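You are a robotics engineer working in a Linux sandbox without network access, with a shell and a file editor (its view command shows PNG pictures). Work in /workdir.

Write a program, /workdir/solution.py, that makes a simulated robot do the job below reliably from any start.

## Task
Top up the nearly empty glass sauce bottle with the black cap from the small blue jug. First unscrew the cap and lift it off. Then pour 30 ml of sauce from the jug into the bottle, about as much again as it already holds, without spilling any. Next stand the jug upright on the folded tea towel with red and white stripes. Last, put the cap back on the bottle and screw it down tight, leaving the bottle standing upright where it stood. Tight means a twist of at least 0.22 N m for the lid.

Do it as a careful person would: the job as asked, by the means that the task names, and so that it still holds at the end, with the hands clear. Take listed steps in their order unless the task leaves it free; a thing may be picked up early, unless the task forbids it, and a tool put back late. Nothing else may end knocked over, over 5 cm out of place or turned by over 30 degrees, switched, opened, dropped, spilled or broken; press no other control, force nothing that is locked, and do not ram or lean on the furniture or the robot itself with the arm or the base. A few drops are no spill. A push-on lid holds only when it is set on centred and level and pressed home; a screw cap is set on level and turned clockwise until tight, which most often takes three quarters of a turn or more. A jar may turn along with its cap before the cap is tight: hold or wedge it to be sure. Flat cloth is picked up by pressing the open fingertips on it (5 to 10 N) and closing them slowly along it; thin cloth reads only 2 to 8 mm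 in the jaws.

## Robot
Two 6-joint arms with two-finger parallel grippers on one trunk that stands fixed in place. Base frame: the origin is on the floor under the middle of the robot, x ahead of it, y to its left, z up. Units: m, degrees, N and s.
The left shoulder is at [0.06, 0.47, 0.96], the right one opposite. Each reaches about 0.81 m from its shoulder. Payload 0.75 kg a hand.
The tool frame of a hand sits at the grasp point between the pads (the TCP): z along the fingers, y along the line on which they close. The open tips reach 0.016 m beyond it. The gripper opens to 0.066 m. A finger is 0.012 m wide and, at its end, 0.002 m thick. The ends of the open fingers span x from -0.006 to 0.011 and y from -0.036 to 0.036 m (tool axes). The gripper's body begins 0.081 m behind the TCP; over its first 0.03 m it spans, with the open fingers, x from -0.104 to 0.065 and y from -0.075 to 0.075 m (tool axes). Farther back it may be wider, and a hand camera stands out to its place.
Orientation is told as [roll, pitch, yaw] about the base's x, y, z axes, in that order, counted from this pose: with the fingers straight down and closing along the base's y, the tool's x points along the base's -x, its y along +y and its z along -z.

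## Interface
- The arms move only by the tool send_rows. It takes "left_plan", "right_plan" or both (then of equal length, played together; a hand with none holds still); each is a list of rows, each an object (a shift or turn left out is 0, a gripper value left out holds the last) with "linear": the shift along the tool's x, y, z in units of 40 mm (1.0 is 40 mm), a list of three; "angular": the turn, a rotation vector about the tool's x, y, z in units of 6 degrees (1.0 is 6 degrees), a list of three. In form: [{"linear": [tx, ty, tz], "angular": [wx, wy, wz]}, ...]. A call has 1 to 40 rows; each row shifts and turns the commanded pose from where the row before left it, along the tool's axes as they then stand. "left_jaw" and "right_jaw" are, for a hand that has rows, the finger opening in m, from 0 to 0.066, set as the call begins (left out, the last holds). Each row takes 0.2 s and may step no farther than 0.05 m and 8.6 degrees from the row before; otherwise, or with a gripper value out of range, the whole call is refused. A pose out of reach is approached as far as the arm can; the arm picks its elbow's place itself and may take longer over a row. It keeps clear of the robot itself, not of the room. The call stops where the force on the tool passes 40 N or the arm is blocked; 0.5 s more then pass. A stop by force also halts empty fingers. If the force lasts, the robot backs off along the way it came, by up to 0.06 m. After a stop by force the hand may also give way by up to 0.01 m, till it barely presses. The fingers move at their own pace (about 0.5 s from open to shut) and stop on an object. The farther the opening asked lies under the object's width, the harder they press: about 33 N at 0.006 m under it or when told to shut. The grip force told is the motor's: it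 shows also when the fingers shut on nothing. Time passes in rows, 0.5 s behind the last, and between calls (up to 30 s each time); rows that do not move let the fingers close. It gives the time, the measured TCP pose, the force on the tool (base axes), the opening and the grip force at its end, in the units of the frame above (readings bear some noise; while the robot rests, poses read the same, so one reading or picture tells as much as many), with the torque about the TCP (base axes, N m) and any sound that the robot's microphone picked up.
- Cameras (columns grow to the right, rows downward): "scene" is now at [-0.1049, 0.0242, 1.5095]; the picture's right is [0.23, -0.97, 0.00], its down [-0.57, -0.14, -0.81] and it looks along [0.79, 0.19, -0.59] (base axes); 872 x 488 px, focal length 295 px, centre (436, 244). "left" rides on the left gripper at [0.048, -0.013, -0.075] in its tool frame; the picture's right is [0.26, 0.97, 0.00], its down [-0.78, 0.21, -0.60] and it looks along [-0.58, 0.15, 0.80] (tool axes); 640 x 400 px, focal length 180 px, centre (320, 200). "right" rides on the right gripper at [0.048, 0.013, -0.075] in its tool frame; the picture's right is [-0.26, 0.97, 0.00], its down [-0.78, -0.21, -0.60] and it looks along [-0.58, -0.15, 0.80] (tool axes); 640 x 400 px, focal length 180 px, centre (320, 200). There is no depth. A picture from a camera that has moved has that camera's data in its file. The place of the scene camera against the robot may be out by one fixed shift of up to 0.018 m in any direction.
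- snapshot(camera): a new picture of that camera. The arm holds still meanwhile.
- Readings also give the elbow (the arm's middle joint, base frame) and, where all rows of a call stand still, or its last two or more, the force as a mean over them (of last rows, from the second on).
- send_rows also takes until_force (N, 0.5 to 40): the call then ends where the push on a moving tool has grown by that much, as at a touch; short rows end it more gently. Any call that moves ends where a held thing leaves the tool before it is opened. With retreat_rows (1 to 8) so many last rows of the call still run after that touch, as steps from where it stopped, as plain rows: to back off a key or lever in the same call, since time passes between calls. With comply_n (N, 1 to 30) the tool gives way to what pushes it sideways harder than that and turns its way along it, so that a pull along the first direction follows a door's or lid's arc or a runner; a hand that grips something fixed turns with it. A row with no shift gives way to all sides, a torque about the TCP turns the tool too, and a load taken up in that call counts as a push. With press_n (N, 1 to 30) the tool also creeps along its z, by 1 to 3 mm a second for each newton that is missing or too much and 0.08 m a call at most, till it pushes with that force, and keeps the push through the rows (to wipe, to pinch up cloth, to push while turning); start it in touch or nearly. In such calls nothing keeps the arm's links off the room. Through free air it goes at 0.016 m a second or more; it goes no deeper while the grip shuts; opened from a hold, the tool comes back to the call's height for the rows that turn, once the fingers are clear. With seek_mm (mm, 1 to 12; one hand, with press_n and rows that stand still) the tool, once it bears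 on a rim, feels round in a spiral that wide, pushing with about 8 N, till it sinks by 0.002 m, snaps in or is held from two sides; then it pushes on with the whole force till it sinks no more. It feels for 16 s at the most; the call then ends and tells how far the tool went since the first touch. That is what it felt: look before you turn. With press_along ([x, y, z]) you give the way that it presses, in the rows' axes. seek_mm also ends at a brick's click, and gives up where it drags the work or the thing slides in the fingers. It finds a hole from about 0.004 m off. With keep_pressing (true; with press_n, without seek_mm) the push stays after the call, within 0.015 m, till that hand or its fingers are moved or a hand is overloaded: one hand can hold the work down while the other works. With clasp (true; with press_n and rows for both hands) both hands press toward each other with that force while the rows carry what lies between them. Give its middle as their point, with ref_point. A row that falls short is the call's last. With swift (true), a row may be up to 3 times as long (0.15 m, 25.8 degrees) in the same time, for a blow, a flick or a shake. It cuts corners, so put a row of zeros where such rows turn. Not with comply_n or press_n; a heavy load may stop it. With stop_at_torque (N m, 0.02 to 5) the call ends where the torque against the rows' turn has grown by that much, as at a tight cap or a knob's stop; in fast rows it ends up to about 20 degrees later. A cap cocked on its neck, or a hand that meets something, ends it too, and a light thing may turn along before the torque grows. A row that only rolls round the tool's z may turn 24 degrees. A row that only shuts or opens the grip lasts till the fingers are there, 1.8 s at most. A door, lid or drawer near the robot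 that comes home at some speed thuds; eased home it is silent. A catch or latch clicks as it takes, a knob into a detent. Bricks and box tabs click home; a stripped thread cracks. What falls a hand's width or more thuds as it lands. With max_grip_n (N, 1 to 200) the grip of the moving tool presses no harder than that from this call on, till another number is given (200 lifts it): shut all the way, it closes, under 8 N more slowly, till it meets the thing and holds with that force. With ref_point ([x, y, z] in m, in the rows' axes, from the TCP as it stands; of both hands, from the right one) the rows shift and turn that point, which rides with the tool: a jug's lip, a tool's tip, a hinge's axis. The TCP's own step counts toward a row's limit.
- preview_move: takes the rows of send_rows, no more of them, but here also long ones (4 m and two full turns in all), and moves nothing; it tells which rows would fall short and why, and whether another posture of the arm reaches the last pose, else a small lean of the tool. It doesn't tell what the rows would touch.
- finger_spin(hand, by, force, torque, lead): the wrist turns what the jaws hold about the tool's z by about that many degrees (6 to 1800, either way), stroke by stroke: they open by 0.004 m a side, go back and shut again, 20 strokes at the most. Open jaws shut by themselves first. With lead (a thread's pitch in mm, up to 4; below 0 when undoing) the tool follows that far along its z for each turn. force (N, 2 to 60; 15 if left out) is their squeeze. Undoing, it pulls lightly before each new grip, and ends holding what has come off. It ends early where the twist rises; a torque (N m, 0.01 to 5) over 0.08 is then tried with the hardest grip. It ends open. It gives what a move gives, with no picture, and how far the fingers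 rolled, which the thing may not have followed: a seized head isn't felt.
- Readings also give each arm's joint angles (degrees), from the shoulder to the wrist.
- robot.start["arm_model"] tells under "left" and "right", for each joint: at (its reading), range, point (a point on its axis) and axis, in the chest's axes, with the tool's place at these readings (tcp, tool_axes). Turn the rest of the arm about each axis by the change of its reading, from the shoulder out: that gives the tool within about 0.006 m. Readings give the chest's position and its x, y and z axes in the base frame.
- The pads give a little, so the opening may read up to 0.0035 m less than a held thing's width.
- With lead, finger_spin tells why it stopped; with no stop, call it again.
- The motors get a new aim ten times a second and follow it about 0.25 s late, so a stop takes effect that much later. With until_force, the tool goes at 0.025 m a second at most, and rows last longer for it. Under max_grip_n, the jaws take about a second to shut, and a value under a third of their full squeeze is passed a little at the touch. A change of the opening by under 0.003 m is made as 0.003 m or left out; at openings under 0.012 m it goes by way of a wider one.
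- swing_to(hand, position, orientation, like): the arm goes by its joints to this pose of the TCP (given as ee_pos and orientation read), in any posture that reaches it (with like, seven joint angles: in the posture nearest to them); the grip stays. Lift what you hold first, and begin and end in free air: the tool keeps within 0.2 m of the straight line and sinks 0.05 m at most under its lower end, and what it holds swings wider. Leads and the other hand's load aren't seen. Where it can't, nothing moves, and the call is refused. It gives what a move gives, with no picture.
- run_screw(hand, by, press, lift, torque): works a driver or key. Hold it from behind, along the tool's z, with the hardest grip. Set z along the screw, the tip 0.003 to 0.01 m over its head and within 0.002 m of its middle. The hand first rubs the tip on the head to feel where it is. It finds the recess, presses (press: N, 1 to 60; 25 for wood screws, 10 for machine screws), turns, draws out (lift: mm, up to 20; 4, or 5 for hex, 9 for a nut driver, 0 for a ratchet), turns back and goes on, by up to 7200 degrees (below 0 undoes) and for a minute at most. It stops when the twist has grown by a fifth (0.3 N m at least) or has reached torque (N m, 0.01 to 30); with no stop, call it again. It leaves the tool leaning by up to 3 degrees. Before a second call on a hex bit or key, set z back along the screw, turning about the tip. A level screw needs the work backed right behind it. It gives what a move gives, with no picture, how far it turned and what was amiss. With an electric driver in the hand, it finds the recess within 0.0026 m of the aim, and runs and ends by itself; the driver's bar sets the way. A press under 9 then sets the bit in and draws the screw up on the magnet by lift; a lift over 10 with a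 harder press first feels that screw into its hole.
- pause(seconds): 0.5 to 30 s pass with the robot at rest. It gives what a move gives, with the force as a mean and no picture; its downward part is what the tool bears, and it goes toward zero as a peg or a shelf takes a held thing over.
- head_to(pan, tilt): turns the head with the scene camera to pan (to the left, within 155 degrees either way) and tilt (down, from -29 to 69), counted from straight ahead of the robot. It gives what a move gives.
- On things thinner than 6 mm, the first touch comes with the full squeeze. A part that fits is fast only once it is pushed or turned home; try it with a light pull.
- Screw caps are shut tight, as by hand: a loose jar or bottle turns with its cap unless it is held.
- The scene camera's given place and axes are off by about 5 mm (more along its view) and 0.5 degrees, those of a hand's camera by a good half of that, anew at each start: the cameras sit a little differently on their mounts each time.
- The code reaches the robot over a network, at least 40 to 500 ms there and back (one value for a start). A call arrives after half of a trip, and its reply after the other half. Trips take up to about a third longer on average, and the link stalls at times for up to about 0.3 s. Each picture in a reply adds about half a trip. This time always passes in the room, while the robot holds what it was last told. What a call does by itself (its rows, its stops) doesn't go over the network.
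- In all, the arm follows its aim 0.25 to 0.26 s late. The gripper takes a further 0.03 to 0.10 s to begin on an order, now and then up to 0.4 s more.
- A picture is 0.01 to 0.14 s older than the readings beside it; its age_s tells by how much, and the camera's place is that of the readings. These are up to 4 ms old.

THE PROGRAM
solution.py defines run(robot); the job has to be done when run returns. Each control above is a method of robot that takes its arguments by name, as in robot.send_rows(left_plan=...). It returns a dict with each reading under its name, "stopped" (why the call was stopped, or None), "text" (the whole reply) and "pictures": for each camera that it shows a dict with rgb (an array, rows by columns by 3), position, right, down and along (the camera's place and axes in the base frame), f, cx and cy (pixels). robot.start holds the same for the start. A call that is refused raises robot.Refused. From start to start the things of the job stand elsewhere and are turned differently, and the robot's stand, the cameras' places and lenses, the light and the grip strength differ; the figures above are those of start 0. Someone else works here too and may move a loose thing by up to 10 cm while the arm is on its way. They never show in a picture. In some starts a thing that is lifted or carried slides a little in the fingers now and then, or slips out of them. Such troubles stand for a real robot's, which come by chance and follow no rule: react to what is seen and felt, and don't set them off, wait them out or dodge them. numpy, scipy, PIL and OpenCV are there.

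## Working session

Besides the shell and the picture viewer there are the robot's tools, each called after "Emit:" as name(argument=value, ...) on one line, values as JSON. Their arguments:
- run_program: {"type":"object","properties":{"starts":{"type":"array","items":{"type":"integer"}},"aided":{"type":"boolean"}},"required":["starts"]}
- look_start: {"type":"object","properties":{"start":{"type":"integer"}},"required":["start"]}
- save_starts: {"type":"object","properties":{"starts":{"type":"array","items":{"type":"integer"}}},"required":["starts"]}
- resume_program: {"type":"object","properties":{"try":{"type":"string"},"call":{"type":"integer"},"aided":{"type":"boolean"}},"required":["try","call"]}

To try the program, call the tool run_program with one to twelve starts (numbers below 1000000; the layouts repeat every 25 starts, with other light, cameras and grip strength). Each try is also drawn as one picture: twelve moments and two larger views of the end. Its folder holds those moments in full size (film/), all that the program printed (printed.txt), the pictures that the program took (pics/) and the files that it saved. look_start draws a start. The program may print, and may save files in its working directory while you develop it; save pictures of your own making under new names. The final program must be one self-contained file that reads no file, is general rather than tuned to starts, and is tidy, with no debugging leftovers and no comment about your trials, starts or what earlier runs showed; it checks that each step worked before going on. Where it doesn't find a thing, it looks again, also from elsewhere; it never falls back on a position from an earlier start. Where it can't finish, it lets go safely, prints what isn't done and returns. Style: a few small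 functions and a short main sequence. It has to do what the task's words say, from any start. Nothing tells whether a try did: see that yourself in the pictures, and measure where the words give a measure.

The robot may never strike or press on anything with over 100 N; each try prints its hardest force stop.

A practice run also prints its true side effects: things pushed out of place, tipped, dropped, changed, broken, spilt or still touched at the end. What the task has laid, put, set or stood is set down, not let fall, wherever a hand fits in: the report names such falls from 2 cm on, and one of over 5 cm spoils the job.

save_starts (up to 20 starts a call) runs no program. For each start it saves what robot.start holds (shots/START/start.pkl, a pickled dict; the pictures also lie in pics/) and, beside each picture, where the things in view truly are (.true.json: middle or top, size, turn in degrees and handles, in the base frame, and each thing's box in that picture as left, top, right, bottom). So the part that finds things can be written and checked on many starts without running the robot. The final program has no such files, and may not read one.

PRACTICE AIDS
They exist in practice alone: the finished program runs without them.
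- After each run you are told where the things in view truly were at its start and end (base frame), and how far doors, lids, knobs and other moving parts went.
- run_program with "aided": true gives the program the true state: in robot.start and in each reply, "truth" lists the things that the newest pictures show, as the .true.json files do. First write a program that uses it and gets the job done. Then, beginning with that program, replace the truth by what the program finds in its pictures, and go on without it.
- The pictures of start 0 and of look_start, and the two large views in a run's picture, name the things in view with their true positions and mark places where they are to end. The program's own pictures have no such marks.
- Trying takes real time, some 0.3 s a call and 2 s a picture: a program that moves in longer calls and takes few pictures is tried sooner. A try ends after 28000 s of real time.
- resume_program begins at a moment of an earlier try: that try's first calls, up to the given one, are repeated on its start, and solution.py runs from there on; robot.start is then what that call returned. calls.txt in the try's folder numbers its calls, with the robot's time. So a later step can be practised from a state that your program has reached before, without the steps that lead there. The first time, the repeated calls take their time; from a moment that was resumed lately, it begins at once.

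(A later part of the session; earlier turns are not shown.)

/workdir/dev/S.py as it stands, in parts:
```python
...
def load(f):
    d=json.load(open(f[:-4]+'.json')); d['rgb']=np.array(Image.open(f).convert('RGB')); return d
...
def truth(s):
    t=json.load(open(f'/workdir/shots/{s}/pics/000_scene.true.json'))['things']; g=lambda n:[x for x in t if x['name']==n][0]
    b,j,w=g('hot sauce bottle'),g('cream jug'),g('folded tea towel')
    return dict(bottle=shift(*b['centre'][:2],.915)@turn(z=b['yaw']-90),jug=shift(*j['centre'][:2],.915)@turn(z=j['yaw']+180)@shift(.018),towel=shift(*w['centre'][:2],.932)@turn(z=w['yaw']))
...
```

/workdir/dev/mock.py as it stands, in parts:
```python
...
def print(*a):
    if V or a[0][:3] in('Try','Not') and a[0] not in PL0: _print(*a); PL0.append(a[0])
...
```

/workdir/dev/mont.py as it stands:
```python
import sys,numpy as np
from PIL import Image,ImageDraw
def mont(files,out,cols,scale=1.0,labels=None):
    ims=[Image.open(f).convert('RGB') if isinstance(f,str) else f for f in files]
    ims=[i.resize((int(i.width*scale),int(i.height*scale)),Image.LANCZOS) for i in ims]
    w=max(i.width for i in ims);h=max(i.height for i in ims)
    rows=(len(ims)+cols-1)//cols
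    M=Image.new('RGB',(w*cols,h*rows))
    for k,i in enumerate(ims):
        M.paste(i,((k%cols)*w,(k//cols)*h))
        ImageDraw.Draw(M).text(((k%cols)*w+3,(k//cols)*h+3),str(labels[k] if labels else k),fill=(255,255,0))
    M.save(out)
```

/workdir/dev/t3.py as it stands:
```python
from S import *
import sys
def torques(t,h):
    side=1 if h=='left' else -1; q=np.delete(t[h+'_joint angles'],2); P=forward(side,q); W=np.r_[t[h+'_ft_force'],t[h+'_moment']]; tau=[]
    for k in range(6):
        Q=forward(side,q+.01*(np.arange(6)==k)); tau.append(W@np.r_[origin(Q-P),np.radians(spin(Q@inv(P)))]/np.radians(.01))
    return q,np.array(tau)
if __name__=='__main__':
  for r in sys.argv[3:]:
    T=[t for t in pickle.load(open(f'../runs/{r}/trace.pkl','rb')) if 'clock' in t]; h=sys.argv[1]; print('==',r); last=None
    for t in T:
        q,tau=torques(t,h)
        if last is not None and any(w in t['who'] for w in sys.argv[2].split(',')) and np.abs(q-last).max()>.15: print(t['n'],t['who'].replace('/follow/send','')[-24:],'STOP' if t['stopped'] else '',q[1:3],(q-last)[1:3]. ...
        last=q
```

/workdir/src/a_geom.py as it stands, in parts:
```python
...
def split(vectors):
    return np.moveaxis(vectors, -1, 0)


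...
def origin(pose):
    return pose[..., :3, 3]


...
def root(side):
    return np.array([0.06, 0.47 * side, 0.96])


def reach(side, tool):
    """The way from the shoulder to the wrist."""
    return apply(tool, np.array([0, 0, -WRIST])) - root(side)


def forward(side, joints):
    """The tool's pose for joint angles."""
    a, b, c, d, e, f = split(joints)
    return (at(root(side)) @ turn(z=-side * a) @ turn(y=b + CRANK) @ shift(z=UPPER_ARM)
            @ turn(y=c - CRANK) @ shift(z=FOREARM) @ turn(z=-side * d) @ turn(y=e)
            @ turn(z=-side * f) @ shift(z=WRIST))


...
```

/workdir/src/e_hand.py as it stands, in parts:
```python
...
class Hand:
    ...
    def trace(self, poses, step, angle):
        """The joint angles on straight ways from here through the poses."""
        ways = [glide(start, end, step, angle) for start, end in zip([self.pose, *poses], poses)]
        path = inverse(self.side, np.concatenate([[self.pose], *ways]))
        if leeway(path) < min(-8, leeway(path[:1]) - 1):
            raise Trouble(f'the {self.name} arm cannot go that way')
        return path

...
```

```bash
cd /workdir; cat src/f_plan.py
```

```text
# ---------------------------------------------------------------- grips and plans

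LIP, MOUTH = np.array([0.0385, 0, 0.1]), 0.168
APPROACH = (20, 0.052, 0.012), (30, 0.007, 0.008)
STATION, ASIDE, WAITING = shift(0.3, 0.06, 1.05), shift(0.36, -0.36, 1.14), shift(0.27, 0.27, 1.21) @ turn(y=180)
TILTED = shift(0.3, 0.04, 1.05) @ turn(z=120) @ turn(y=30) @ turn(z=-120)
HAND = np.vstack([box((-26, 27), range(-75, 76, 30), (-81, -111)), box((40, 62), (-25, 25), (-72, -92)),
                  box((-110, -65), (-21, 21), (-88, -135)), box((-35, 35), (-35, 35), (-150, -195, -240)),
                  box((-20, 20), (-50, 50), [-45])])
ARM = box((-30, 30), (-30, 30), (-50, -100, -150, -200))
BOTTLE_GIRTH, JUG_GIRTH = circle(25, 24, AROUND[::6]), np.vstack([circle(30, 37, AROUND[::6]), box([-55, -72], [0], [40, 80])])
YAWS, SIDES, HEADINGS, AZIMUTHS = np.arange(-180, 180, 15), np.array([1, -1]), np.arange(20, 121, 10), np.arange(30, 211, 15)
ASIDES, FLIPS, DIPS = np.arange(60, 121, 15), np.array([0, 1]), np.array([5, 25, 38])


def neck_grip(heading, dip):
    return shift(z=0.14) @ pointing(heading, dip) @ shift(-0.003, 0, -0.008)


def body_grip(heading):
    return shift(z=0.075) @ pointing(heading, 14) @ shift(-0.003)


def cap_grip(roll):
    return shift(z=0.171) @ pointing(-60, 90, roll) @ shift(-0.001, 0, 0.0005)


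def collar_grip(heading, dip):
    return shift(z=0.083) @ pointing(heading, dip) @ shift(-0.003, 0, -0.004)


def handle_grip(side):
    """One finger through the jug's handle, from its right (1) or its left (-1)."""
    (point,), (along,) = handle_line([0.7])
    return at(point) @ turn(y=-bearing(along[::2])) @ turn(x=-90 * side) @ turn(y=30) @ shift(-0.003, 0, -0.001)


def pouring(heading, tilt, rise=0.0, back=0.0):
    """The jug's pose against the bottle's foot. The stream hangs a little behind the lip."""
    height = MOUTH + 0.015 + 0.0007 * np.maximum(45 - tilt, 0) + rise
    return turn(z=heading) @ shift(0.0045 - back, 0, height) @ turn(y=tilt) @ at(-LIP)


def ready(bottle, heading, grip):
    """The right tool's pose before and after the pour, the jug clear above the bottle."""
    return inward(RIGHT, bottle @ pouring(heading, -6, 0.095, 0.035) @ grip, 0.06)


def parked(grip):
    """The right tool's pose that keeps what it holds out of the head's view of the counter."""
    return ASIDE @ turn(z=50 - bearing(grip[..., :3, 2])) @ grip


def outlook(side, tool):
    """The pose from which a hand first looks at what it is to take."""
    straight = bearing(origin(tool) - root(side))
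    heading = straight + np.clip(wrap(bearing(tool[..., :3, 2]) - straight), -30, 30)
    return shift(*split(origin(tool))[:2], COUNTER + 0.09) @ pointing(heading, 40) @ shift(z=-0.17)


def lookouts(eye, side, azimuth, flip, dip):
    """A low and a high pose of the left tool against the bottle's foot, to see bottle and jug past the cap."""
    askance = turn(x=np.where((side > 0) == flip, -38, -26)) @ inv(eye)
    return [turn(z=azimuth) @ shift(out, 0, up) @ pointing(180, dip + more, 180 * flip) @ askance
            for out, up, more in ((0.18, 0.165 + dip / 1000, 0), (0.14, 0.295, 22))]


def bottle_posts(bottle):
    return [(origin(bottle), 0.025, 0.11), (origin(bottle), 0.016, 0.17)]


def jug_posts(jug):
    return [(origin(jug), 0.039, 0.12), (apply(jug, np.array([-0.055, 0, 0])), 0.02, 0.11)]


def apart(points, posts):
    """How far each cloud of points stays from round things that stand on the counter."""
    ways = [(points - place[..., None, :], radius, height) for place, radius, height in posts]
    return np.min([np.hypot(np.maximum(norm(way[..., :2], axis=-1) - radius, 0), np.maximum(way[..., 2] - height, 0)).min(-1)
                   for way, radius, height in ways], 0)


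def coming(side, tool):
    """Points of a hand as it comes up to a pose, and of the forearm there."""
    way = blend(outlook(side, tool), tool @ shift(z=-0.085), np.array([0.5, 0.75, 1]))
    bend, roll = split(inverse(side, tool))[4:]
    forearm = apply(tool @ shift(z=-WRIST) @ turn(z=side * roll) @ turn(y=-bend), ARM)
    return np.concatenate([forearm, *(apply(pose, HAND) for pose in (*way, tool @ shift(z=-0.04), tool))], -2)


def rising(side, thing, grip, body):
    """Points of a thing as a hand lifts it."""
    return np.concatenate([apply(raised(side, thing @ grip, rise) @ inv(grip), body) for rise in (0, 0.035, 0.075, 0.11)], -2)


def around(thing, grip, body):
    """Points of the right hand as it comes for a thing, and of the thing as it is lifted."""
    return np.concatenate([coming(RIGHT, thing @ grip), rising(RIGHT, thing, grip, body)], -2)


def ease(side, *tools, elbow=46):
    """The margin of the joints on the way through these poses. A margin of 1 is ample, one of 0 too tight."""
    tools = np.broadcast_arrays(*tools)
    ways = [blend(start, end, np.array([0.25, 0.5, 0.75, 1])) for start, end in zip(tools, tools[1:])]
    return (leeway(inverse(side, np.concatenate([tools[:1], *ways])), elbow) + 4) / 13


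def taking(survey, side, thing, grip, body, rise=0.22):
    """The margins for a hand to come up to a thing and lift it, and for the right hand to carry it aside."""
    tool = thing @ grip
    yield 4 * ease(side, tool)
    yield 0.03 + survey.gap(coming(side, tool) + [0, 0, 0.012]) / 0.05
    yield 0.1 + survey.gap(rising(side, thing, grip, body)) / 0.035
    yield ease(side, tool @ shift(z=-0.085), tool, raised(side, tool, rise), *[parked(grip)] * (side == RIGHT))


def joint(*margins):
    """One margin for several, a little under the least of them."""
    return sum(np.maximum(margin, 1e-4) ** -3 for margin in margins) ** (-1 / 3) - 1e-3


def rate(margins, *choices):
    """The joint margin for each combination of the choices; the first of the margins sorts out the hopeless."""
    table = np.ones([len(choice) for choice in choices])
    for count in (1, None):
        hopeful = np.argwhere(table > 0)
        for first in range(0, len(hopeful), 500):
            picks = tuple(hopeful[first:first + 500].T)
            table[picks] = joint(*islice(margins(*(np.asarray(choice)[k] for choice, k in zip(choices, picks))), count))
    return table


def shortlist(what, table, *choices, count=None):
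    """The combinations that leave room, the roomiest first, and their margins."""
    order = np.argsort(-table, None)[:(table > 0).sum()][:count]
    if not len(order):
        raise Trouble('no room to ' + what)
    return [np.asarray(choice)[k] for choice, k in zip(choices, np.unravel_index(order, table.shape))] + [table.ravel()[order]]


def choose(what, table, *choices):
    return [options[0] for options in shortlist(what, table, *choices)[:-1]]


def plan(what, margins, *choices):
    return choose(what, rate(margins, *choices), *choices)


def spots(survey, least):
    """Poses that lie so deep inside the bare counter, and those inside the towel."""
    places, ground, cloth = (layer[:100:4, :180:4] for layer in (GRID, survey.ground, survey.cloth))
    return at(places[ground > least]), at(places[cloth > least] + [0, 0, TOWEL])


def footing(depth, spot):
    return (depth[cells(origin(spot))] - 0.029) / 0.035


def plan_bottle_pick(survey, bottle):
    def margins(heading, dip):
        yield from taking(survey, LEFT, upright(bottle), neck_grip(heading, dip), BOTTLE_GIRTH, 0.135)
        yield 1.5 - abs(dip - 30) / 20

    return plan('take the bottle', margins, range(-110, 41, 10), (30, 22, 38))


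def plan_body_pick(survey, bottle):
    def margins(heading):
        return taking(survey, RIGHT, upright(bottle), body_grip(heading), BOTTLE_GIRTH)

    return plan('take the open bottle', margins, range(0, 131, 10))[0]


def plan_handle(survey, jug):
    return plan("take the jug's handle", lambda side: taking(survey, RIGHT, jug, handle_grip(side), JUG_GIRTH), SIDES)[0]


def rate_pours(survey, eye, places):
    """The margin of a pour by the bottle's place, the grip's side and the left hand's azimuth, aside, flip and dip."""
    def pourer(place, side, azimuth, aside):
        heading, grip = azimuth - side * aside, handle_grip(side)
        tools = [place @ pouring(heading, *stage) @ grip for stage in (*APPROACH, [72])]
        yield 4 * ease(RIGHT, tools[1], elbow=63)
        yield ease(RIGHT, parked(grip), ready(place, heading, grip), *tools, elbow=63)
        yield survey.gap(apply(tools[1], HAND)) / 0.05
        yield 3.5 * np.sin(np.radians(aside)) - 2.4

    def watcher(place, side, azimuth, flip, dip):
        low, high = (place @ tool for tool in lookouts(eye, side, azimuth, flip, dip))
        yield 4 * ease(LEFT, low)
        yield ease(LEFT, low, high)
        yield survey.gap(apply(low, HAND)) / 0.05 + 0.1
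        yield np.where((side > 0) & (flip > 0), 1.5, 0.65 - dip / 150)

    def between(side, aside, flip, dip):
        lefts = np.concatenate([apply(tool, np.vstack([HAND, box((-15, 15), (-15, 15), [20])]))
                                for tool in lookouts(eye, side, side * aside, flip, dip)], 1)
        rights = np.concatenate([apply(pouring(0, *stage) @ frame, points) for stage in (*APPROACH, [72]) for frame, points in (
            (handle_grip(side), HAND), (shift(0 * side), np.vstack(JUG_BODY[1::2])))], 1)
        yield np.array([cdist(*pair).min() for pair in zip(lefts, rights)]) / 0.04 - 0.3
        yield np.where((side > 0) == flip, 2, (125 - aside) / 30)

    return joint(rate(pourer, places, SIDES, AZIMUTHS, ASIDES)[..., None, None],
                 rate(watcher, places, SIDES, AZIMUTHS, FLIPS, DIPS)[:, :, :, None],
                 rate(between, SIDES, ASIDES, FLIPS, DIPS)[:, None])


def unlabelled(label):
    """For each azimuth, the margin of seeing the sauce beside a label that faces this way."""
    return (np.abs(wrap(AZIMUTHS - label)) - 55) / 70


def plan_pour(survey, eye, bottle, side):
    """The spout's heading, and the left tool's lookouts."""
    table = rate_pours(survey, eye, upright(bottle)[None])[0, int(side < 0)]
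    table = joint(table, unlabelled(bearing(bottle[:3, 0]))[:, None, None, None])
    azimuth, aside, flip, dip = choose('pour', table, AZIMUTHS, ASIDES, FLIPS, DIPS)
    return azimuth - side * aside, lookouts(eye, side, azimuth, flip, dip)


def stand_options(survey, eye, grip):
    """Where to stand the open bottle, from which heading and for which side of the jug's grip, with the margins."""
    places, rests = np.concatenate(spots(survey, 0.035)), spots(survey, 0.05)[1][::3]

    def margins(place, heading):
        yield from taking(survey, RIGHT, place, body_grip(heading), BOTTLE_GIRTH)
        yield np.maximum(footing(survey.ground, place), np.minimum(footing(survey.cloth, place), 0.3))
        swept = around(place, body_grip(heading), BOTTLE_GIRTH)
        yield np.max([0 * heading] + [apart(swept, [(origin(rest), 0.045, 0.12)]) for rest in rests], 0) / 0.05

    labels = unlabelled(HEADINGS[:, None] - bearing(grip[:3, 2]))
    pours = joint(rate_pours(survey, eye, places).max((3, 4, 5))[:, None], labels[:, None]).max(3)
    table = joint(rate(margins, places, HEADINGS)[..., None], pours)
    return shortlist('stand the bottle', table, places, HEADINGS, SIDES, count=600)


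def rate_stands(stands, jugs, sides):
    """The margins of these options with the jug standing by, each out of the way of the hand that comes for the other."""
    places, headings, needs, own = stands
    tools = jugs @ handle_grip(sides)
    for_jug, for_bottle = around(jugs, handle_grip(sides), JUG_GIRTH), around(places, body_grip(headings), BOTTLE_GIRTH)

    def margins(j, k):
        near = np.min([norm(origin(places[k] - poses[j])[:, :2], axis=1) for poses in (jugs, tools)], 0)
        yield np.where(sides[j] == needs[k], (near - 0.075) / 0.05, 0)
        yield own[k]
        yield (apart(for_jug[j], [(origin(places[k]), 0.024, 0.17)]) - 0.005) / 0.05
        yield apart(for_bottle[k], jug_posts(jugs[j])) / 0.05

    return rate(margins, range(len(jugs)), range(len(places)))


def plan_stand(survey, eye, grip, jug, side):
    """Where the right hand stands the open bottle, and from which heading."""
    stands = stand_options(survey, eye, grip)
    k, = choose('stand the bottle', rate_stands(stands, jug[None], side[None])[0], range(len(stands[0])))
    return stands[0][k], stands[1][k]


def plan_jug_move(survey, eye, grip, start):
    """How the left hand takes the jug, and where it stands it for the right hand, leaving room for the bottle."""
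    def picking(heading, dip):
        yield from taking(survey, LEFT, start, collar_grip(heading, dip), JUG_GIRTH, 0.165)
        yield (abs(wrap(2 * heading + 180)) / 2 - 35) / 25
        yield (dip - 25) / 17

    def retaking(place, yaw, side):
        yield from taking(survey, RIGHT, place @ turn(z=yaw), handle_grip(side), JUG_GIRTH)
        yield footing(survey.ground, place)

    def placing(j, k):
        yield from taking(survey, LEFT, jugs[j], grips[k], JUG_GIRTH, 0.165)
        yield ease(LEFT, raised(LEFT, start @ grips[k], 0.07), raised(LEFT, jugs[j] @ grips[k], 0.07))
        yield joint(picked[k], retaken[j])

    ways, places = (range(0, 360, 10), (45, 38, 31)), spots(survey, 0.04)[0]
    *ways, picked = shortlist('take the jug', rate(picking, *ways), *ways, count=30)
    places, yaws, sides, retaken = shortlist('move the jug', rate(retaking, places, YAWS, SIDES), places, YAWS, SIDES)
    grips, jugs = collar_grip(*ways), places @ turn(z=yaws)
    table = rate(placing, range(len(jugs)), range(len(grips)))
    fair, placed = shortlist('move the jug', table.max(1), range(len(jugs)), count=250)
    stood = rate_stands(stand_options(survey, eye, grip), jugs[fair], sides[fair]).max(1)
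    j, = choose('move the jug', joint(placed, stood), fair)
    return grips[table[j].argmax()], jugs[j]


def plan_height(survey, grip, start, end):
    """How high the left hand carries the jug: low, unless something stands in the way."""
    tools = [raised(LEFT, jug @ grip, 0.065) for jug in (start, end)]
    tools = [tools[0], *(folded(LEFT, tool, BENT) for tool in tools), tools[1]]
    way = np.concatenate([blend(*pair, np.linspace(0, 1, 12)) for pair in zip(tools, tools[1:])]) @ inv(grip)
    return 0.065 if survey.gap(apply(way, np.vstack(JUG_BODY[:2] + JUG_HANDLE[-5:]))).min() > 0.025 else 0.165


def plan_rest(survey, grip, swept):
    """The jug's pose on the towel, away from the points of the hand that will come for the bottle."""
    def margins(place, yaw):
        yield from taking(survey, RIGHT, place @ turn(z=yaw), grip, JUG_GIRTH)
        yield footing(survey.cloth, place)
        yield apart(swept, jug_posts(place @ turn(z=yaw))) / 0.05

    place, yaw = plan('stand the jug on the towel', margins, spots(survey, 0.045)[1], YAWS)
    return place @ turn(z=yaw)


def plan_anywhere(survey, side, grip):
    """A pose on the bare counter for what a hand holds."""
    def margins(place, yaw):
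        yield from taking(survey, side, place @ turn(z=yaw), grip, JUG_GIRTH)
        yield footing(survey.ground, place)

    place, yaw = plan('put a thing down', margins, spots(survey, 0.04)[0], YAWS)
    return place @ turn(z=yaw)
```

```bash
export OMP_NUM_THREADS=1 OPENBLAS_NUM_THREADS=1; cd /workdir; cat > dev/t5.py <<'E'
from S import *
from t3 import torques
import sys
h=sys.argv[1]
for r in sys.argv[2:]:
    T=[t for t in pickle.load(open(f'../runs/{r}/trace.pkl','rb')) if 'clock' in t]; print('==',r)
    idx=sorted({j for i,t in enumerate(T) if t['stopped'] and 'force' in t['stopped'] for j in (i-1,i)})
    last=None
    for i in idx[:6]:
        t=T[i]; q,tau=torques(t,h); l=[x for x in t.get('truth') or [] if x['name']=='cream jug']
        print(t['n'],t['who'].replace('/follow/send','')[-34:],(t['stopped'] or '')[8:18],(np.array(t[h+'_ee_pos'])*1000).round().astype(int),q,'tau',tau.round(1),t[h+'_ft_force'],l and (np.array(l[0]['centre'])*1000).round().astype(int))
E
cd dev; cat S.py; python3 t5.py right 034_start0 034_start21 034_start34 034_start15 034_start13
```

```text
import os,json,pickle,glob
from PIL import Image,ImageDraw
for _f in ('a_geom','b_vis','c_fit','d_scene','e_hand','f_plan','g_job'):
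    if os.path.exists(f'/workdir/src/{_f}.py'): exec(compile(open(f'/workdir/src/{_f}.py').read(),f'/workdir/src/{_f}.py','exec'))
from mont import mont
np.set_printoptions(suppress=True,linewidth=200,precision=4)
def load(f):
    d=json.load(open(f[:-4]+'.json')); d['rgb']=np.array(Image.open(f).convert('RGB')); return d
def rpy(o,p): return shift(*p)@turn(z=o[2])@turn(y=o[1])@turn(x=o[0])@turn(y=180)
NOM={1:put(turn(-31.14,-23.99,72.45),np.array([.0482,-.0128,-.0747])),-1:put(turn(-25.67,-33.38,100.81),np.array([.0482,.0128,-.0747]))}
def tool_of(pic,side): return View(pic).pose@inv(NOM[side])
def truth(s):
    t=json.load(open(f'/workdir/shots/{s}/pics/000_scene.true.json'))['things']; g=lambda n:[x for x in t if x['name']==n][0]
    b,j,w=g('hot sauce bottle'),g('cream jug'),g('folded tea towel')
    return dict(bottle=shift(*b['centre'][:2],.915)@turn(z=b['yaw']-90),jug=shift(*j['centre'][:2],.915)@turn(z=j['yaw']+180)@shift(.018),towel=shift(*w['centre'][:2],.932)@turn(z=w['yaw']))
def overlay(view,items,k=3,pad=25,gamma=.7,flip=False,size=None):
    U=[view.project(P) for sh,T in items for _,P,_ in outlines(view,[Part(*p) for p in sh],T,2.5)]; A=np.vstack(U)
    h,w=view.rgb.shape[:2]; lo=np.clip(A.min(0)-pad,0,[w-20,h-20]).astype(int); hi=np.clip(A.max(0)+pad,20,[w,h]).astype(int)
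    if size: k=min(size[0]/(hi-lo)[0],size[1]/(hi-lo)[1])
    im=Image.fromarray((255*(view.rgb/255)**gamma*(.75+.25*view.clear[...,None])).astype(np.uint8)).crop((*lo,*hi)).resize(tuple(((hi-lo)*k).astype(int)),Image.BICUBIC); d=ImageDraw.Draw(im)
    for i,u in enumerate(U):
        for x,y in (u-lo)*k: d.rectangle([x-.6,y-.6,x+.4,y+.4],fill=[(0,255,0),(255,0,255),(0,255,255),(255,255,0)][i%4])
    return im.rotate(180) if flip else im
== 034_start0
111 our/fetch_jug/grasp/grip/grip/send  [492 107 964] [ 44.7  52.9  43.6  53.4  41.5 -96.2] tau [ 0.8 -0.1  1.6 -0.2  1.5 -0. ] [-9.2, -9.8, -0.4] [544 109 965]
112 pour/fetch_jug/lift_off/climb in row 14  [487 104 971] [ 44.8  52.5  41.8  49.4  44.9 -90.1] tau [ 2.7  0.9  3.1 -0.1  2.9  0.1] [-15.2, -13.6, -2.0] [538 106 968]
113 pour/fetch_jug/park/hoist/climb in row 6 ( [483 100 974] [ 44.8  51.6  42.   47.6  46.8 -86.9] tau [-0.7 -0.6 -1.1  0.3 -0.7  0.2] [5.3, 4.7, 1.8] [534 102 970]
114 pour/fetch_jug/park/hoist/climb in row 9 ( [475  92 978] [ 44.7  50.4  41.9  44.   50.8 -82.1] tau [-0.1 -0.7 -0.4  0.1  0.2  0.1] [0.6, 0.0, 1.7] [525  95 971]
115 give_up/put_down/hoist/climb in row 8 ( [467  84 982] [ 44.7  49.1  41.7  41.   54.8 -77.4] tau [-1.  -1.5 -1.8  0.3 -1.1  0.1] [6.2, 5.2, 3.2] [516  87 973]
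== 034_start21
118 our/fetch_jug/grasp/grip/grip/send  [417 187 970] [ 59.1  53.2  41.6  20.4  26.1 -51.4] tau [ 1.  -0.5  0.7 -0.1  0.6 -0.2] [-5.6, -7.3, 0.0] [462 186 965]
119 pour/fetch_jug/lift_off/climb in row 10  [413 182 975] [ 59.1  52.3  41.   18.4  29.6 -48.4] tau [ 0.2 -0.6 -1.1 -0.  -0.8 -0.1] [2.5, 5.1, 0.8] [458 180 968]
120 pour/fetch_jug/park/hoist/climb in row 7 ( [408 176 979] [ 59.1  51.1  41.   17.   33.6 -46. ] tau [ 0.6 -1.6 -1.9  0.3 -0.9  0.1] [3.1, 7.4, 3.1] [453 173 970]
121 pour/fetch_jug/park/hoist/climb in row 6 ( [405 171 980] [ 59.3  50.4  40.9  15.1  36.5 -44. ] tau [-0.   0.8  1.8  0.1  1.6  0.2] [-3.6, -7.1, -0.6] [449 168 970]
122 give_up/put_down/hoist/climb in row 7 ( [401 163 982] [ 59.2  49.4  41.   14.1  40.1 -42.7] tau [ 0.6  2.2  5.1 -0.3  4.1 -0. ] [-12.8, -21.9, -3.4] [445 160 971]
== 034_start34
120 pour/fetch_jug/lift_off/climb  [595 -12 976] [ 36.3  41.7  62.   43.4  22.6 -21.6] tau [-0.1  7.9  3.3 -0.7 -0.1 -0.2] [7.3, 6.6, -11.5] [559  27 969]
122 pour/fetch_jug/park/hoist/climb in row 7 ( [590 -15 976] [ 36.2  41.3  61.2  38.5  25.6 -16.4] tau [-1.3 -1.1 -2.5 -0.  -1.2 -0.2] [9.4, 5.0, 2.4] [555  24 969]
123 pour/fetch_jug/park/hoist/climb in row 9 ( [581 -23 976] [36.2 40.3 60.3 30.8 31.5 -7.2] tau [ 0.3 -0.6 -0.  -0.1  0.3 -0.2] [-1.4, -1.0, 1.2] [545  16 970]
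124 pour/fetch_jug/park/hoist/climb in row 8 ( [571 -31 982] [36.1 38.4 60.4 26.5 36.7 -2.1] tau [-0.5 -1.2 -2.1 -0.2 -1.  -0.3] [6.4, 4.2, 2.7] [539  11 970]
125 give_up/put_down/hoist/climb in row 10  [552 -47 994] [36.1 35.7 59.8 21.2 46.   3.7] tau [-0.4 -1.2 -2.5 -0.2 -1.4 -0.3] [7.8, 5.5, 3.0] [520  -6 982]
== 034_start15
121 pour/fetch_jug/lift_off/climb  [496  84 982] [ 44.8  44.8  54.5  49.2  34.7 -87.1] tau [-1.4  7.3  3.  -0.6 -0.6  0.2] [8.0, 7.2, -10.0] [545  84 969]
123 pour/fetch_jug/park/hoist/climb in row 7 ( [492  82 984] [ 44.8  44.7  53.1  45.4  37.9 -82.7] tau [-0.4 -0.5 -1.1  0.1 -0.5 -0. ] [4.3, 3.9, 1.3] [540  82 970]
124 pour/fetch_jug/park/hoist/climb in row 9 ( [484  73 990] [ 44.8  43.2  52.8  40.5  42.3 -76.5] tau [0.  0.  0.1 0.1 0.3 0.1] [0.8, 0.4, 0.7] [532  72 972]
125 pour/fetch_jug/park/hoist/climb in row 8 ( [475  65 994] [ 44.8  42.1  52.1  36.9  47.2 -71.3] tau [ 0.4 -0.3 -0.2  0.1  0.3  0.1] [0.5, 1.0, 1.2] [522  63 974]
126 give_up/put_down/hoist/climb in row 8 ( [466  55 998] [ 44.7  40.8  51.9  33.8  51.6 -67.2] tau [0.6 0.4 1.9 0.  1.9 0.2] [-5.6, -6.3, -0.3] [513  52 976]
== 034_start13
138 pour/fetch_jug/lift_off/climb  [344 166 975] [ 73.1  43.   59.4 -53.4  32.8  31.8] tau [ 3.   4.9 -2.2  0.4 -3.3  0.3] [8.1, 30.1, -6.2] [389 134 972]
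140 pour/fetch_jug/park/hoist/climb in row 7 ( [342 161 971] [ 73.1  42.9  58.8 -49.2  35.3  27.3] tau [ 0.2 -0.9 -1.4  0.1 -0.4  0.3] [1.3, 4.9, 1.8] [387 129 969]
141 pour/fetch_jug/park/hoist/climb in row 9 ( [337 151 970] [ 73.4  42.   58.3 -43.1  39.9  19.1] tau [ 0.2 -0.7 -1.   0.1 -0.2  0.2] [0.6, 3.6, 1.6] [380 119 969]
```

```bash
export OMP_NUM_THREADS=1 OPENBLAS_NUM_THREADS=1; cd /workdir; ls runs/034_start34; sed -n 118,123p runs/034_start34/calls.txt | cut -c1-300; cd dev; python3 t3.py right fetch_jug/lift_off,fetch_jug/park/hoist,fetch_jug/grasp/grip 034_start{0,21,34,15,13,1,2,4,11,20,39} 033_start{0,10} | cut -c1-120
```

```text
calls.txt
film
film.png
log.txt
pics
printed.txt
shots.pkl
solution.py
states.pkl
times.txt
trace.pkl
118 347.5 s send_rows
119 349.4 s send_rows
120 353.0 s send_rows
121 353.4 s snapshot
122 361.6 s send_rows
123 364.2 s send_rows
== 034_start0
111 jug/grasp/grip/grip/send  [52.9 43.6] [ 0.  -0.3] tau [-0.1  1.6] 13
112 fetch_jug/lift_off/climb STOP [52.5 41.8] [-0.4 -1.8] tau [0.9 3.1] 20
113 tch_jug/park/hoist/climb STOP [51.6 42. ] [-0.9  0.2] tau [-0.6 -1.1] 7
114 tch_jug/park/hoist/climb STOP [50.4 41.9] [-1.2 -0.1] tau [-0.7 -0.4] 2
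== 034_start21
118 jug/grasp/grip/grip/send  [53.2 41.6] [ 0.  -0.1] tau [-0.5  0.7] 9
119 fetch_jug/lift_off/climb STOP [52.3 41. ] [-0.9 -0.6] tau [-0.6 -1.1] 6
120 tch_jug/park/hoist/climb STOP [51.1 41. ] [-1.2  0. ] tau [-1.6 -1.9] 9
121 tch_jug/park/hoist/climb STOP [50.4 40.9] [-0.7 -0.1] tau [0.8 1.8] 8
== 034_start34
119 jug/grasp/grip/grip/send  [42.7 62.9] [0. 0.] tau [ 0.3 -0.7] 5
120 fetch_jug/lift_off/climb  [41.7 62. ] [-1.  -0.9] tau [7.9 3.3] 15
122 tch_jug/park/hoist/climb STOP [41.3 61.2] [-0.4 -0.8] tau [-1.1 -2.5] 11
123 tch_jug/park/hoist/climb STOP [40.3 60.3] [-1.  -0.9] tau [-0.6 -0. ] 2
124 tch_jug/park/hoist/climb STOP [38.4 60.4] [-1.9  0.1] tau [-1.2 -2.1] 8
== 034_start15
120 jug/grasp/grip/grip/send  [45.8 55.6] [ 0.  -0.4] tau [-0.5 -0.6] 2
121 fetch_jug/lift_off/climb  [44.8 54.5] [-1.  -1.1] tau [7.3 3. ] 15
123 tch_jug/park/hoist/climb STOP [44.7 53.1] [-0.1 -1.4] tau [-0.5 -1.1] 6
124 tch_jug/park/hoist/climb STOP [43.2 52.8] [-1.5 -0.3] tau [0.  0.1] 1
125 tch_jug/park/hoist/climb STOP [42.1 52.1] [-1.1 -0.7] tau [-0.3 -0.2] 2
== 034_start13
137 jug/grasp/grip/grip/send  [44.2 60.4] [ 0.  -0.1] tau [0.3 1.5] 8
138 fetch_jug/lift_off/climb  [43.  59.4] [-1.2 -1. ] tau [ 4.9 -2.2] 32
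140 tch_jug/park/hoist/climb STOP [42.9 58.8] [-0.1 -0.6] tau [-0.9 -1.4] 5
141 tch_jug/park/hoist/climb STOP [42.  58.3] [-0.9 -0.5] tau [-0.7 -1. ] 4
142 tch_jug/park/hoist/climb  [18.  57.4] [-24.   -0.9] tau [4.  2.1] 7
== 034_start1
119 jug/grasp/grip/grip/send  [35.4 75.5] [-0.1  0. ] tau [-0.1 -0.7] 3
120 fetch_jug/lift_off/climb  [32.3 75.9] [-3.1  0.4] tau [4.2 0.1] 14
122 tch_jug/park/hoist/climb  [ 9.8 70.8] [-22.5  -5.1] tau [3.9 0.5] 11
== 034_start2
126 jug/grasp/grip/grip/send  [31.1 83.2] [ 0.  -0.1] tau [0.4 0.2] 1
127 fetch_jug/lift_off/climb  [28.  83.2] [-3.1  0. ] tau [4.8 1.7] 10
129 tch_jug/park/hoist/climb  [ 9.6 71. ] [-18.4 -12.2] tau [ 1.5 -2. ] 14
== 034_start4
148 jug/grasp/grip/grip/send  [ 20.4 101.1] [0. 0.] tau [-0.3  0.5] 3
149 fetch_jug/lift_off/climb  [ 16.9 101.1] [-3.5  0. ] tau [4.6 2.2] 10
151 tch_jug/park/hoist/climb  [ 9.6 71.6] [ -7.3 -29.5] tau [4.3 3.4] 8
== 034_start11
113 jug/grasp/grip/grip/send  [30.7 84.3] [0. 0.] tau [-0.6  0.2] 3
114 fetch_jug/lift_off/climb  [28.3 84.2] [-2.4 -0.1] tau [5.  2.1] 10
116 tch_jug/park/hoist/climb  [ 9.7 71.2] [-18.6 -13. ] tau [5.4 4. ] 10
== 034_start20
125 jug/grasp/grip/grip/send  [39.4 68.2] [0. 0.] tau [-0.2  0.5] 4
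126 fetch_jug/lift_off/climb  [37.4 68.1] [-2.  -0.1] tau [ 4.5 -0.9] 21
128 tch_jug/park/hoist/climb  [11.3 68.4] [-26.1   0.3] tau [4.4 1.9] 9
== 034_start39
113 jug/grasp/grip/grip/send  [ 20.8 103.2] [ 0.  -0.1] tau [-0.1 -0.9] 3
114 fetch_jug/lift_off/climb  [ 16.9 103.2] [-3.9  0. ] tau [4.7 1.4] 12
116 tch_jug/park/hoist/climb  [ 8.4 75.1] [ -8.5 -28.1] tau [2.7 1.3] 5
== 033_start0
110 jug/grasp/grip/grip/send  [53.4 42.8] [-0.1  0. ] tau [-0.5 -1.1] 6
111 fetch_jug/lift_off/climb STOP [53.  42.1] [-0.4 -0.7] tau [1.5 3.3] 19
112 tch_jug/park/hoist/climb STOP [52.9 40.9] [-0.1 -1.2] tau [-0.8 -0.2] 2
113 tch_jug/park/hoist/climb STOP [52.9 40.9] [0. 0.] tau [1.1 2.4] 13
== 033_start10
110 jug/grasp/grip/grip/send  [ 20.1 101.5] [0.1 0. ] tau [-0.8  0.1] 4
111 fetch_jug/lift_off/climb  [ 15.3 101. ] [-4.8 -0.5] tau [4.  1.5] 9
113 tch_jug/park/hoist/climb  [ 9.2 72.1] [ -6.1 -28.9] tau [4.2 4.1] 10
```

```bash
export OMP_NUM_THREADS=1 OPENBLAS_NUM_THREADS=1; cd /workdir/dev; cat > t6.py <<'E'
from S import *
from t3 import torques
import sys
h=sys.argv[1]; pat=sys.argv[2].split(',')
for r in sys.argv[3:]:
    T=[t for t in pickle.load(open(f'../runs/{r}/trace.pkl','rb')) if 'clock' in t]; print('==',r); last=0
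    for t in T:
        if any(p in t['who'] for p in pat):
            q,tau=torques(t,h); l=[x for x in t.get('truth') or [] if x['name']=='cream jug']
            print(t['n'],round(t['clock']-last,1),t['who'].replace('/follow/send','')[-16:],(t['stopped'] or '')[15:18],t[h+'_ee_pos'][2],q,np.array(t[h+'_ft_force']),np.array(t[h+'_moment']),l and (round(l[0]['centre'][2]*1000),l[0].get('tilt')))
        last=t['clock']
E
python3 t6.py right fetch_jug/lift_off,fetch_jug/park/hoist,fetch_jug/grasp/grip 034_start{34,15,13,20,1} | cut -c1-190; cat mock.py | sed -n 1,200p | grep -n -i "soft" 
```

```text
== 034_start34
119 1.9 p/grip/grip/send  0.9713 [ 36.3  42.7  62.9  53.7  19.  -31.3] [4.4 2.8 0. ] [-0.06  0.21  0.46] (966, 2)
120 3.6 g/lift_off/climb  0.9764 [ 36.3  41.7  62.   43.4  22.6 -21.6] [  7.3   6.6 -11.5] [-0.1  -0.47 -0.29] (969, 6)
122 8.6 park/hoist/climb 7 ( 0.9756 [ 36.2  41.3  61.2  38.5  25.6 -16.4] [9.4 5.  2.4] [-0.27  0.24  0.35] (969, 8)
123 2.6 park/hoist/climb 9 ( 0.9757 [36.2 40.3 60.3 30.8 31.5 -7.2] [-1.4 -1.   1.2] [-0.23  0.08  0.21] (970, 13)
124 2.4 park/hoist/climb 8 ( 0.982 [36.1 38.4 60.4 26.5 36.7 -2.1] [6.4 4.2 2.7] [-0.58  0.14  0.19] (970, 10)
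== 034_start15
120 1.6 p/grip/grip/send  0.975 [ 44.8  45.8  55.6  54.9  31.5 -95.1] [1.3 1.2 0.6] [-0.04 -0.17 -0.08] (966, 1)
121 3.5 g/lift_off/climb  0.9821 [ 44.8  44.8  54.5  49.2  34.7 -87.1] [  8.    7.2 -10. ] [ 0.02  0.14 -0.08] (969, 6)
123 3.3 park/hoist/climb 7 ( 0.9845 [ 44.8  44.7  53.1  45.4  37.9 -82.7] [4.3 3.9 1.3] [-0.2   0.24  0.31] (970, 8)
124 2.3 park/hoist/climb 9 ( 0.9897 [ 44.8  43.2  52.8  40.5  42.3 -76.5] [0.8 0.4 0.7] [-0.3   0.39  0.28] (972, 12)
125 2.2 park/hoist/climb 8 ( 0.9941 [ 44.8  42.1  52.1  36.9  47.2 -71.3] [0.5 1.  1.2] [-0.31  0.33  0.24] (974, 17)
== 034_start13
137 1.6 p/grip/grip/send  0.966 [ 73.1  44.2  60.4 -60.2  30.3  38.1] [-3.  -7.2 -0.4] [-0.09 -0.19 -0.03] (965, 0)
138 3.4 g/lift_off/climb  0.9749 [ 73.1  43.   59.4 -53.4  32.8  31.8] [ 8.1 30.1 -6.2] [-0.08  0.35 -0.37] (972, 5)
140 3.2 park/hoist/climb 7 ( 0.9713 [ 73.1  42.9  58.8 -49.2  35.3  27.3] [1.3 4.9 1.8] [-0.17  0.34 -0.38] (969, 7)
141 2.3 park/hoist/climb 9 ( 0.9705 [ 73.4  42.   58.3 -43.1  39.9  19.1] [0.6 3.6 1.6] [-0.25  0.29 -0.39] (969, 12)
142 5.2 park/hoist/climb  1.1788 [ 73.6  18.   57.4 -29.5  61.3  -1.2] [ 0.9  3.7 -6. ] [0.33 0.16 0.05] (1179, 16)
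== 034_start20
125 1.7 p/grip/grip/send  0.9689 [ 71.   39.4  68.2 -61.2  25.9  40.3] [-0.2 -3.9 -0.1] [ 0.24 -0.01  0.27] (965, 0)
126 3.4 g/lift_off/climb  0.9821 [ 71.   37.4  68.1 -54.   28.3  33.7] [ 6.2 19.4 -5.8] [-0.06  0.34 -0.35] (976, 5)
128 6.7 park/hoist/climb  1.197 [ 71.3  11.3  68.4 -31.5  47.4   5.8] [ 0.4  7.4 -4.4] [-0.15  0.28 -0.21] (1192, 7)
== 034_start1
119 1.8 p/grip/grip/send  0.9666 [ 73.6  35.4  75.5 -67.5  26.6  50.7] [ 2.2  2.6 -0.1] [ 0.08 -0.23  0.48] (965, 0)
120 3.5 g/lift_off/climb  0.9881 [ 73.5  32.3  75.9 -60.1  28.2  44.7] [ 4.6 12.  -6.1] [0.24 0.4  0.1 ] (983, 4)
122 6.9 park/hoist/climb  1.1948 [ 74.    9.8  70.8 -33.6  47.7  12.3] [ 4.2 10.  -2.7] [0.29 0.34 0.13] (1191, 5)
7:SOFT=eval(os.environ.get('SOFT','None'))
8:if SOFT is None: PLAY=PLAY*0; SAG=SAG*0
65:            if SOFT is not None:
66:                aim=inverse(side,shift(*np.array(SOFT)*[1,side,1]/1000)@m.cmd[n]); W={'jug':4.4,'bottle':2,'cap':0}[h[0]] if h else 0; play=PLAY*(1+W/4.4*np.array([0,.15,.15,0,0,0]))
90:            if SOFT is None and dq[1]*dq[2]<0 and min(abs(dq[1:3]))>.05 and q[2]-need<m.lee.get((m.step,n[0]+'both'),(1e9,))[0]: m.lee[(m.step,n[0]+'both')]=(q[2]-need,who)
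139:    if SOFT is not None: _print('  F',*[f'{k[0][:4]}:{k[1]}={v[0]:.0f}({v[1]})' for k,v in M.force.items() if v[0]>33 and (len(k[1])>1 or v[0]>40)])
```

```bash
export OMP_NUM_THREADS=1 OPENBLAS_NUM_THREADS=1; cd /workdir/dev; cat > t7.py <<'E'
from S import *
from t3 import torques
import sys
rows=[]
for r in sorted(glob.glob('../runs/03[134]_*')):
    T=[t for t in pickle.load(open(f'{r}/trace.pkl','rb')) if 'clock' in t]
    for h in('left','right'):
        last=None
        for t in T:
            q,tau=torques(t,h); w=t[h+'_grip_width']; side=1 if h=='left' else -1
            kind='jug' if (abs(w-.009)<.003 or abs(w-.06)<.003) and t[h+'_grasp_force']>10 else 'none' if t[h+'_grasp_force']<3 else 'other'
            if last is not None and not t['stopped'] and 'land' not in t['who'] and 'tip' not in t['who']:
                P=forward(side,q); rows.append((r[8:],h,kind,norm(reach(side,P)[:2]),norm((origin(P)-root(side))[:2]),*q[1:3],*(q-last)[1:3],*tau[1:3],t['who']))
            last=q
pickle.dump(rows,open('/tmp/rows.pkl','wb'))
for kind in('none','jug'):
  for sgn in(-1,1):
    print(kind,'up' if sgn<0 else 'down')
    for lo,hi in((-90,0),(0,10),(10,20),(20,30),(30,35),(35,40),(40,45),(45,50),(50,70)):
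        x=np.array([r[9] for r in rows if r[2]==kind and lo<=r[5]<hi and r[7]*sgn>.5])
        if len(x): print('  ',lo,hi,len(x),np.percentile(x,[0,10,50,90,100]).round(1))
E
python3 t7.py
```

```text
none up
   -90 0 188 [-2.5 -0.7  0.2  1.8  3.6]
   0 10 22 [-6.7 -1.4  0.5  2.3  3.6]
   10 20 8 [-0.1  0.1  1.1  1.4  1.4]
   20 30 7 [0.2 0.5 1.1 1.6 1.9]
   50 70 1 [2.7 2.7 2.7 2.7 2.7]
none down
   -90 0 213 [-3.5 -0.6  0.8  2.2  3.3]
   0 10 133 [-3.  -1.3  0.7  2.6  4.1]
   10 20 90 [-2.5 -0.5  0.5  1.1  2.4]
   20 30 78 [-1.5 -0.6  0.4  1.5  3.3]
   30 35 15 [-1.7 -0.6  0.   1.3  1.9]
   35 40 18 [-2.3 -0.9  0.1  0.9  1.2]
   40 45 6 [-1.4 -1.1 -0.   0.8  1.4]
   45 50 7 [-0.6 -0.3  0.   0.5  1. ]
   50 70 3 [0.8 0.8 1.1 1.2 1.3]
jug up
   -90 0 44 [0.2 0.8 1.8 2.9 4.2]
   0 10 24 [1.1 1.6 2.7 4.3 5.4]
   10 20 14 [0.6 2.  2.7 4.6 4.7]
   20 30 12 [1.5 1.7 3.  4.8 5. ]
   30 35 4 [4.2 4.2 4.7 7.1 7.9]
   35 40 1 [4.5 4.5 4.5 4.5 4.5]
   40 45 4 [2.4 3.1 6.1 7.7 7.9]
jug down
   -90 0 41 [0.5 1.5 2.2 2.8 3.2]
   0 10 15 [0.8 1.2 2.1 3.  3.9]
   10 20 13 [0.2 1.  2.5 3.2 3.4]
   20 30 10 [1.4 1.5 2.4 5.3 5.6]
   30 35 3 [2.  2.2 3.1 4.8 5.3]
   35 40 1 [4.9 4.9 4.9 4.9 4.9]
   40 45 1 [2.1 2.1 2.1 2.1 2.1]
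```

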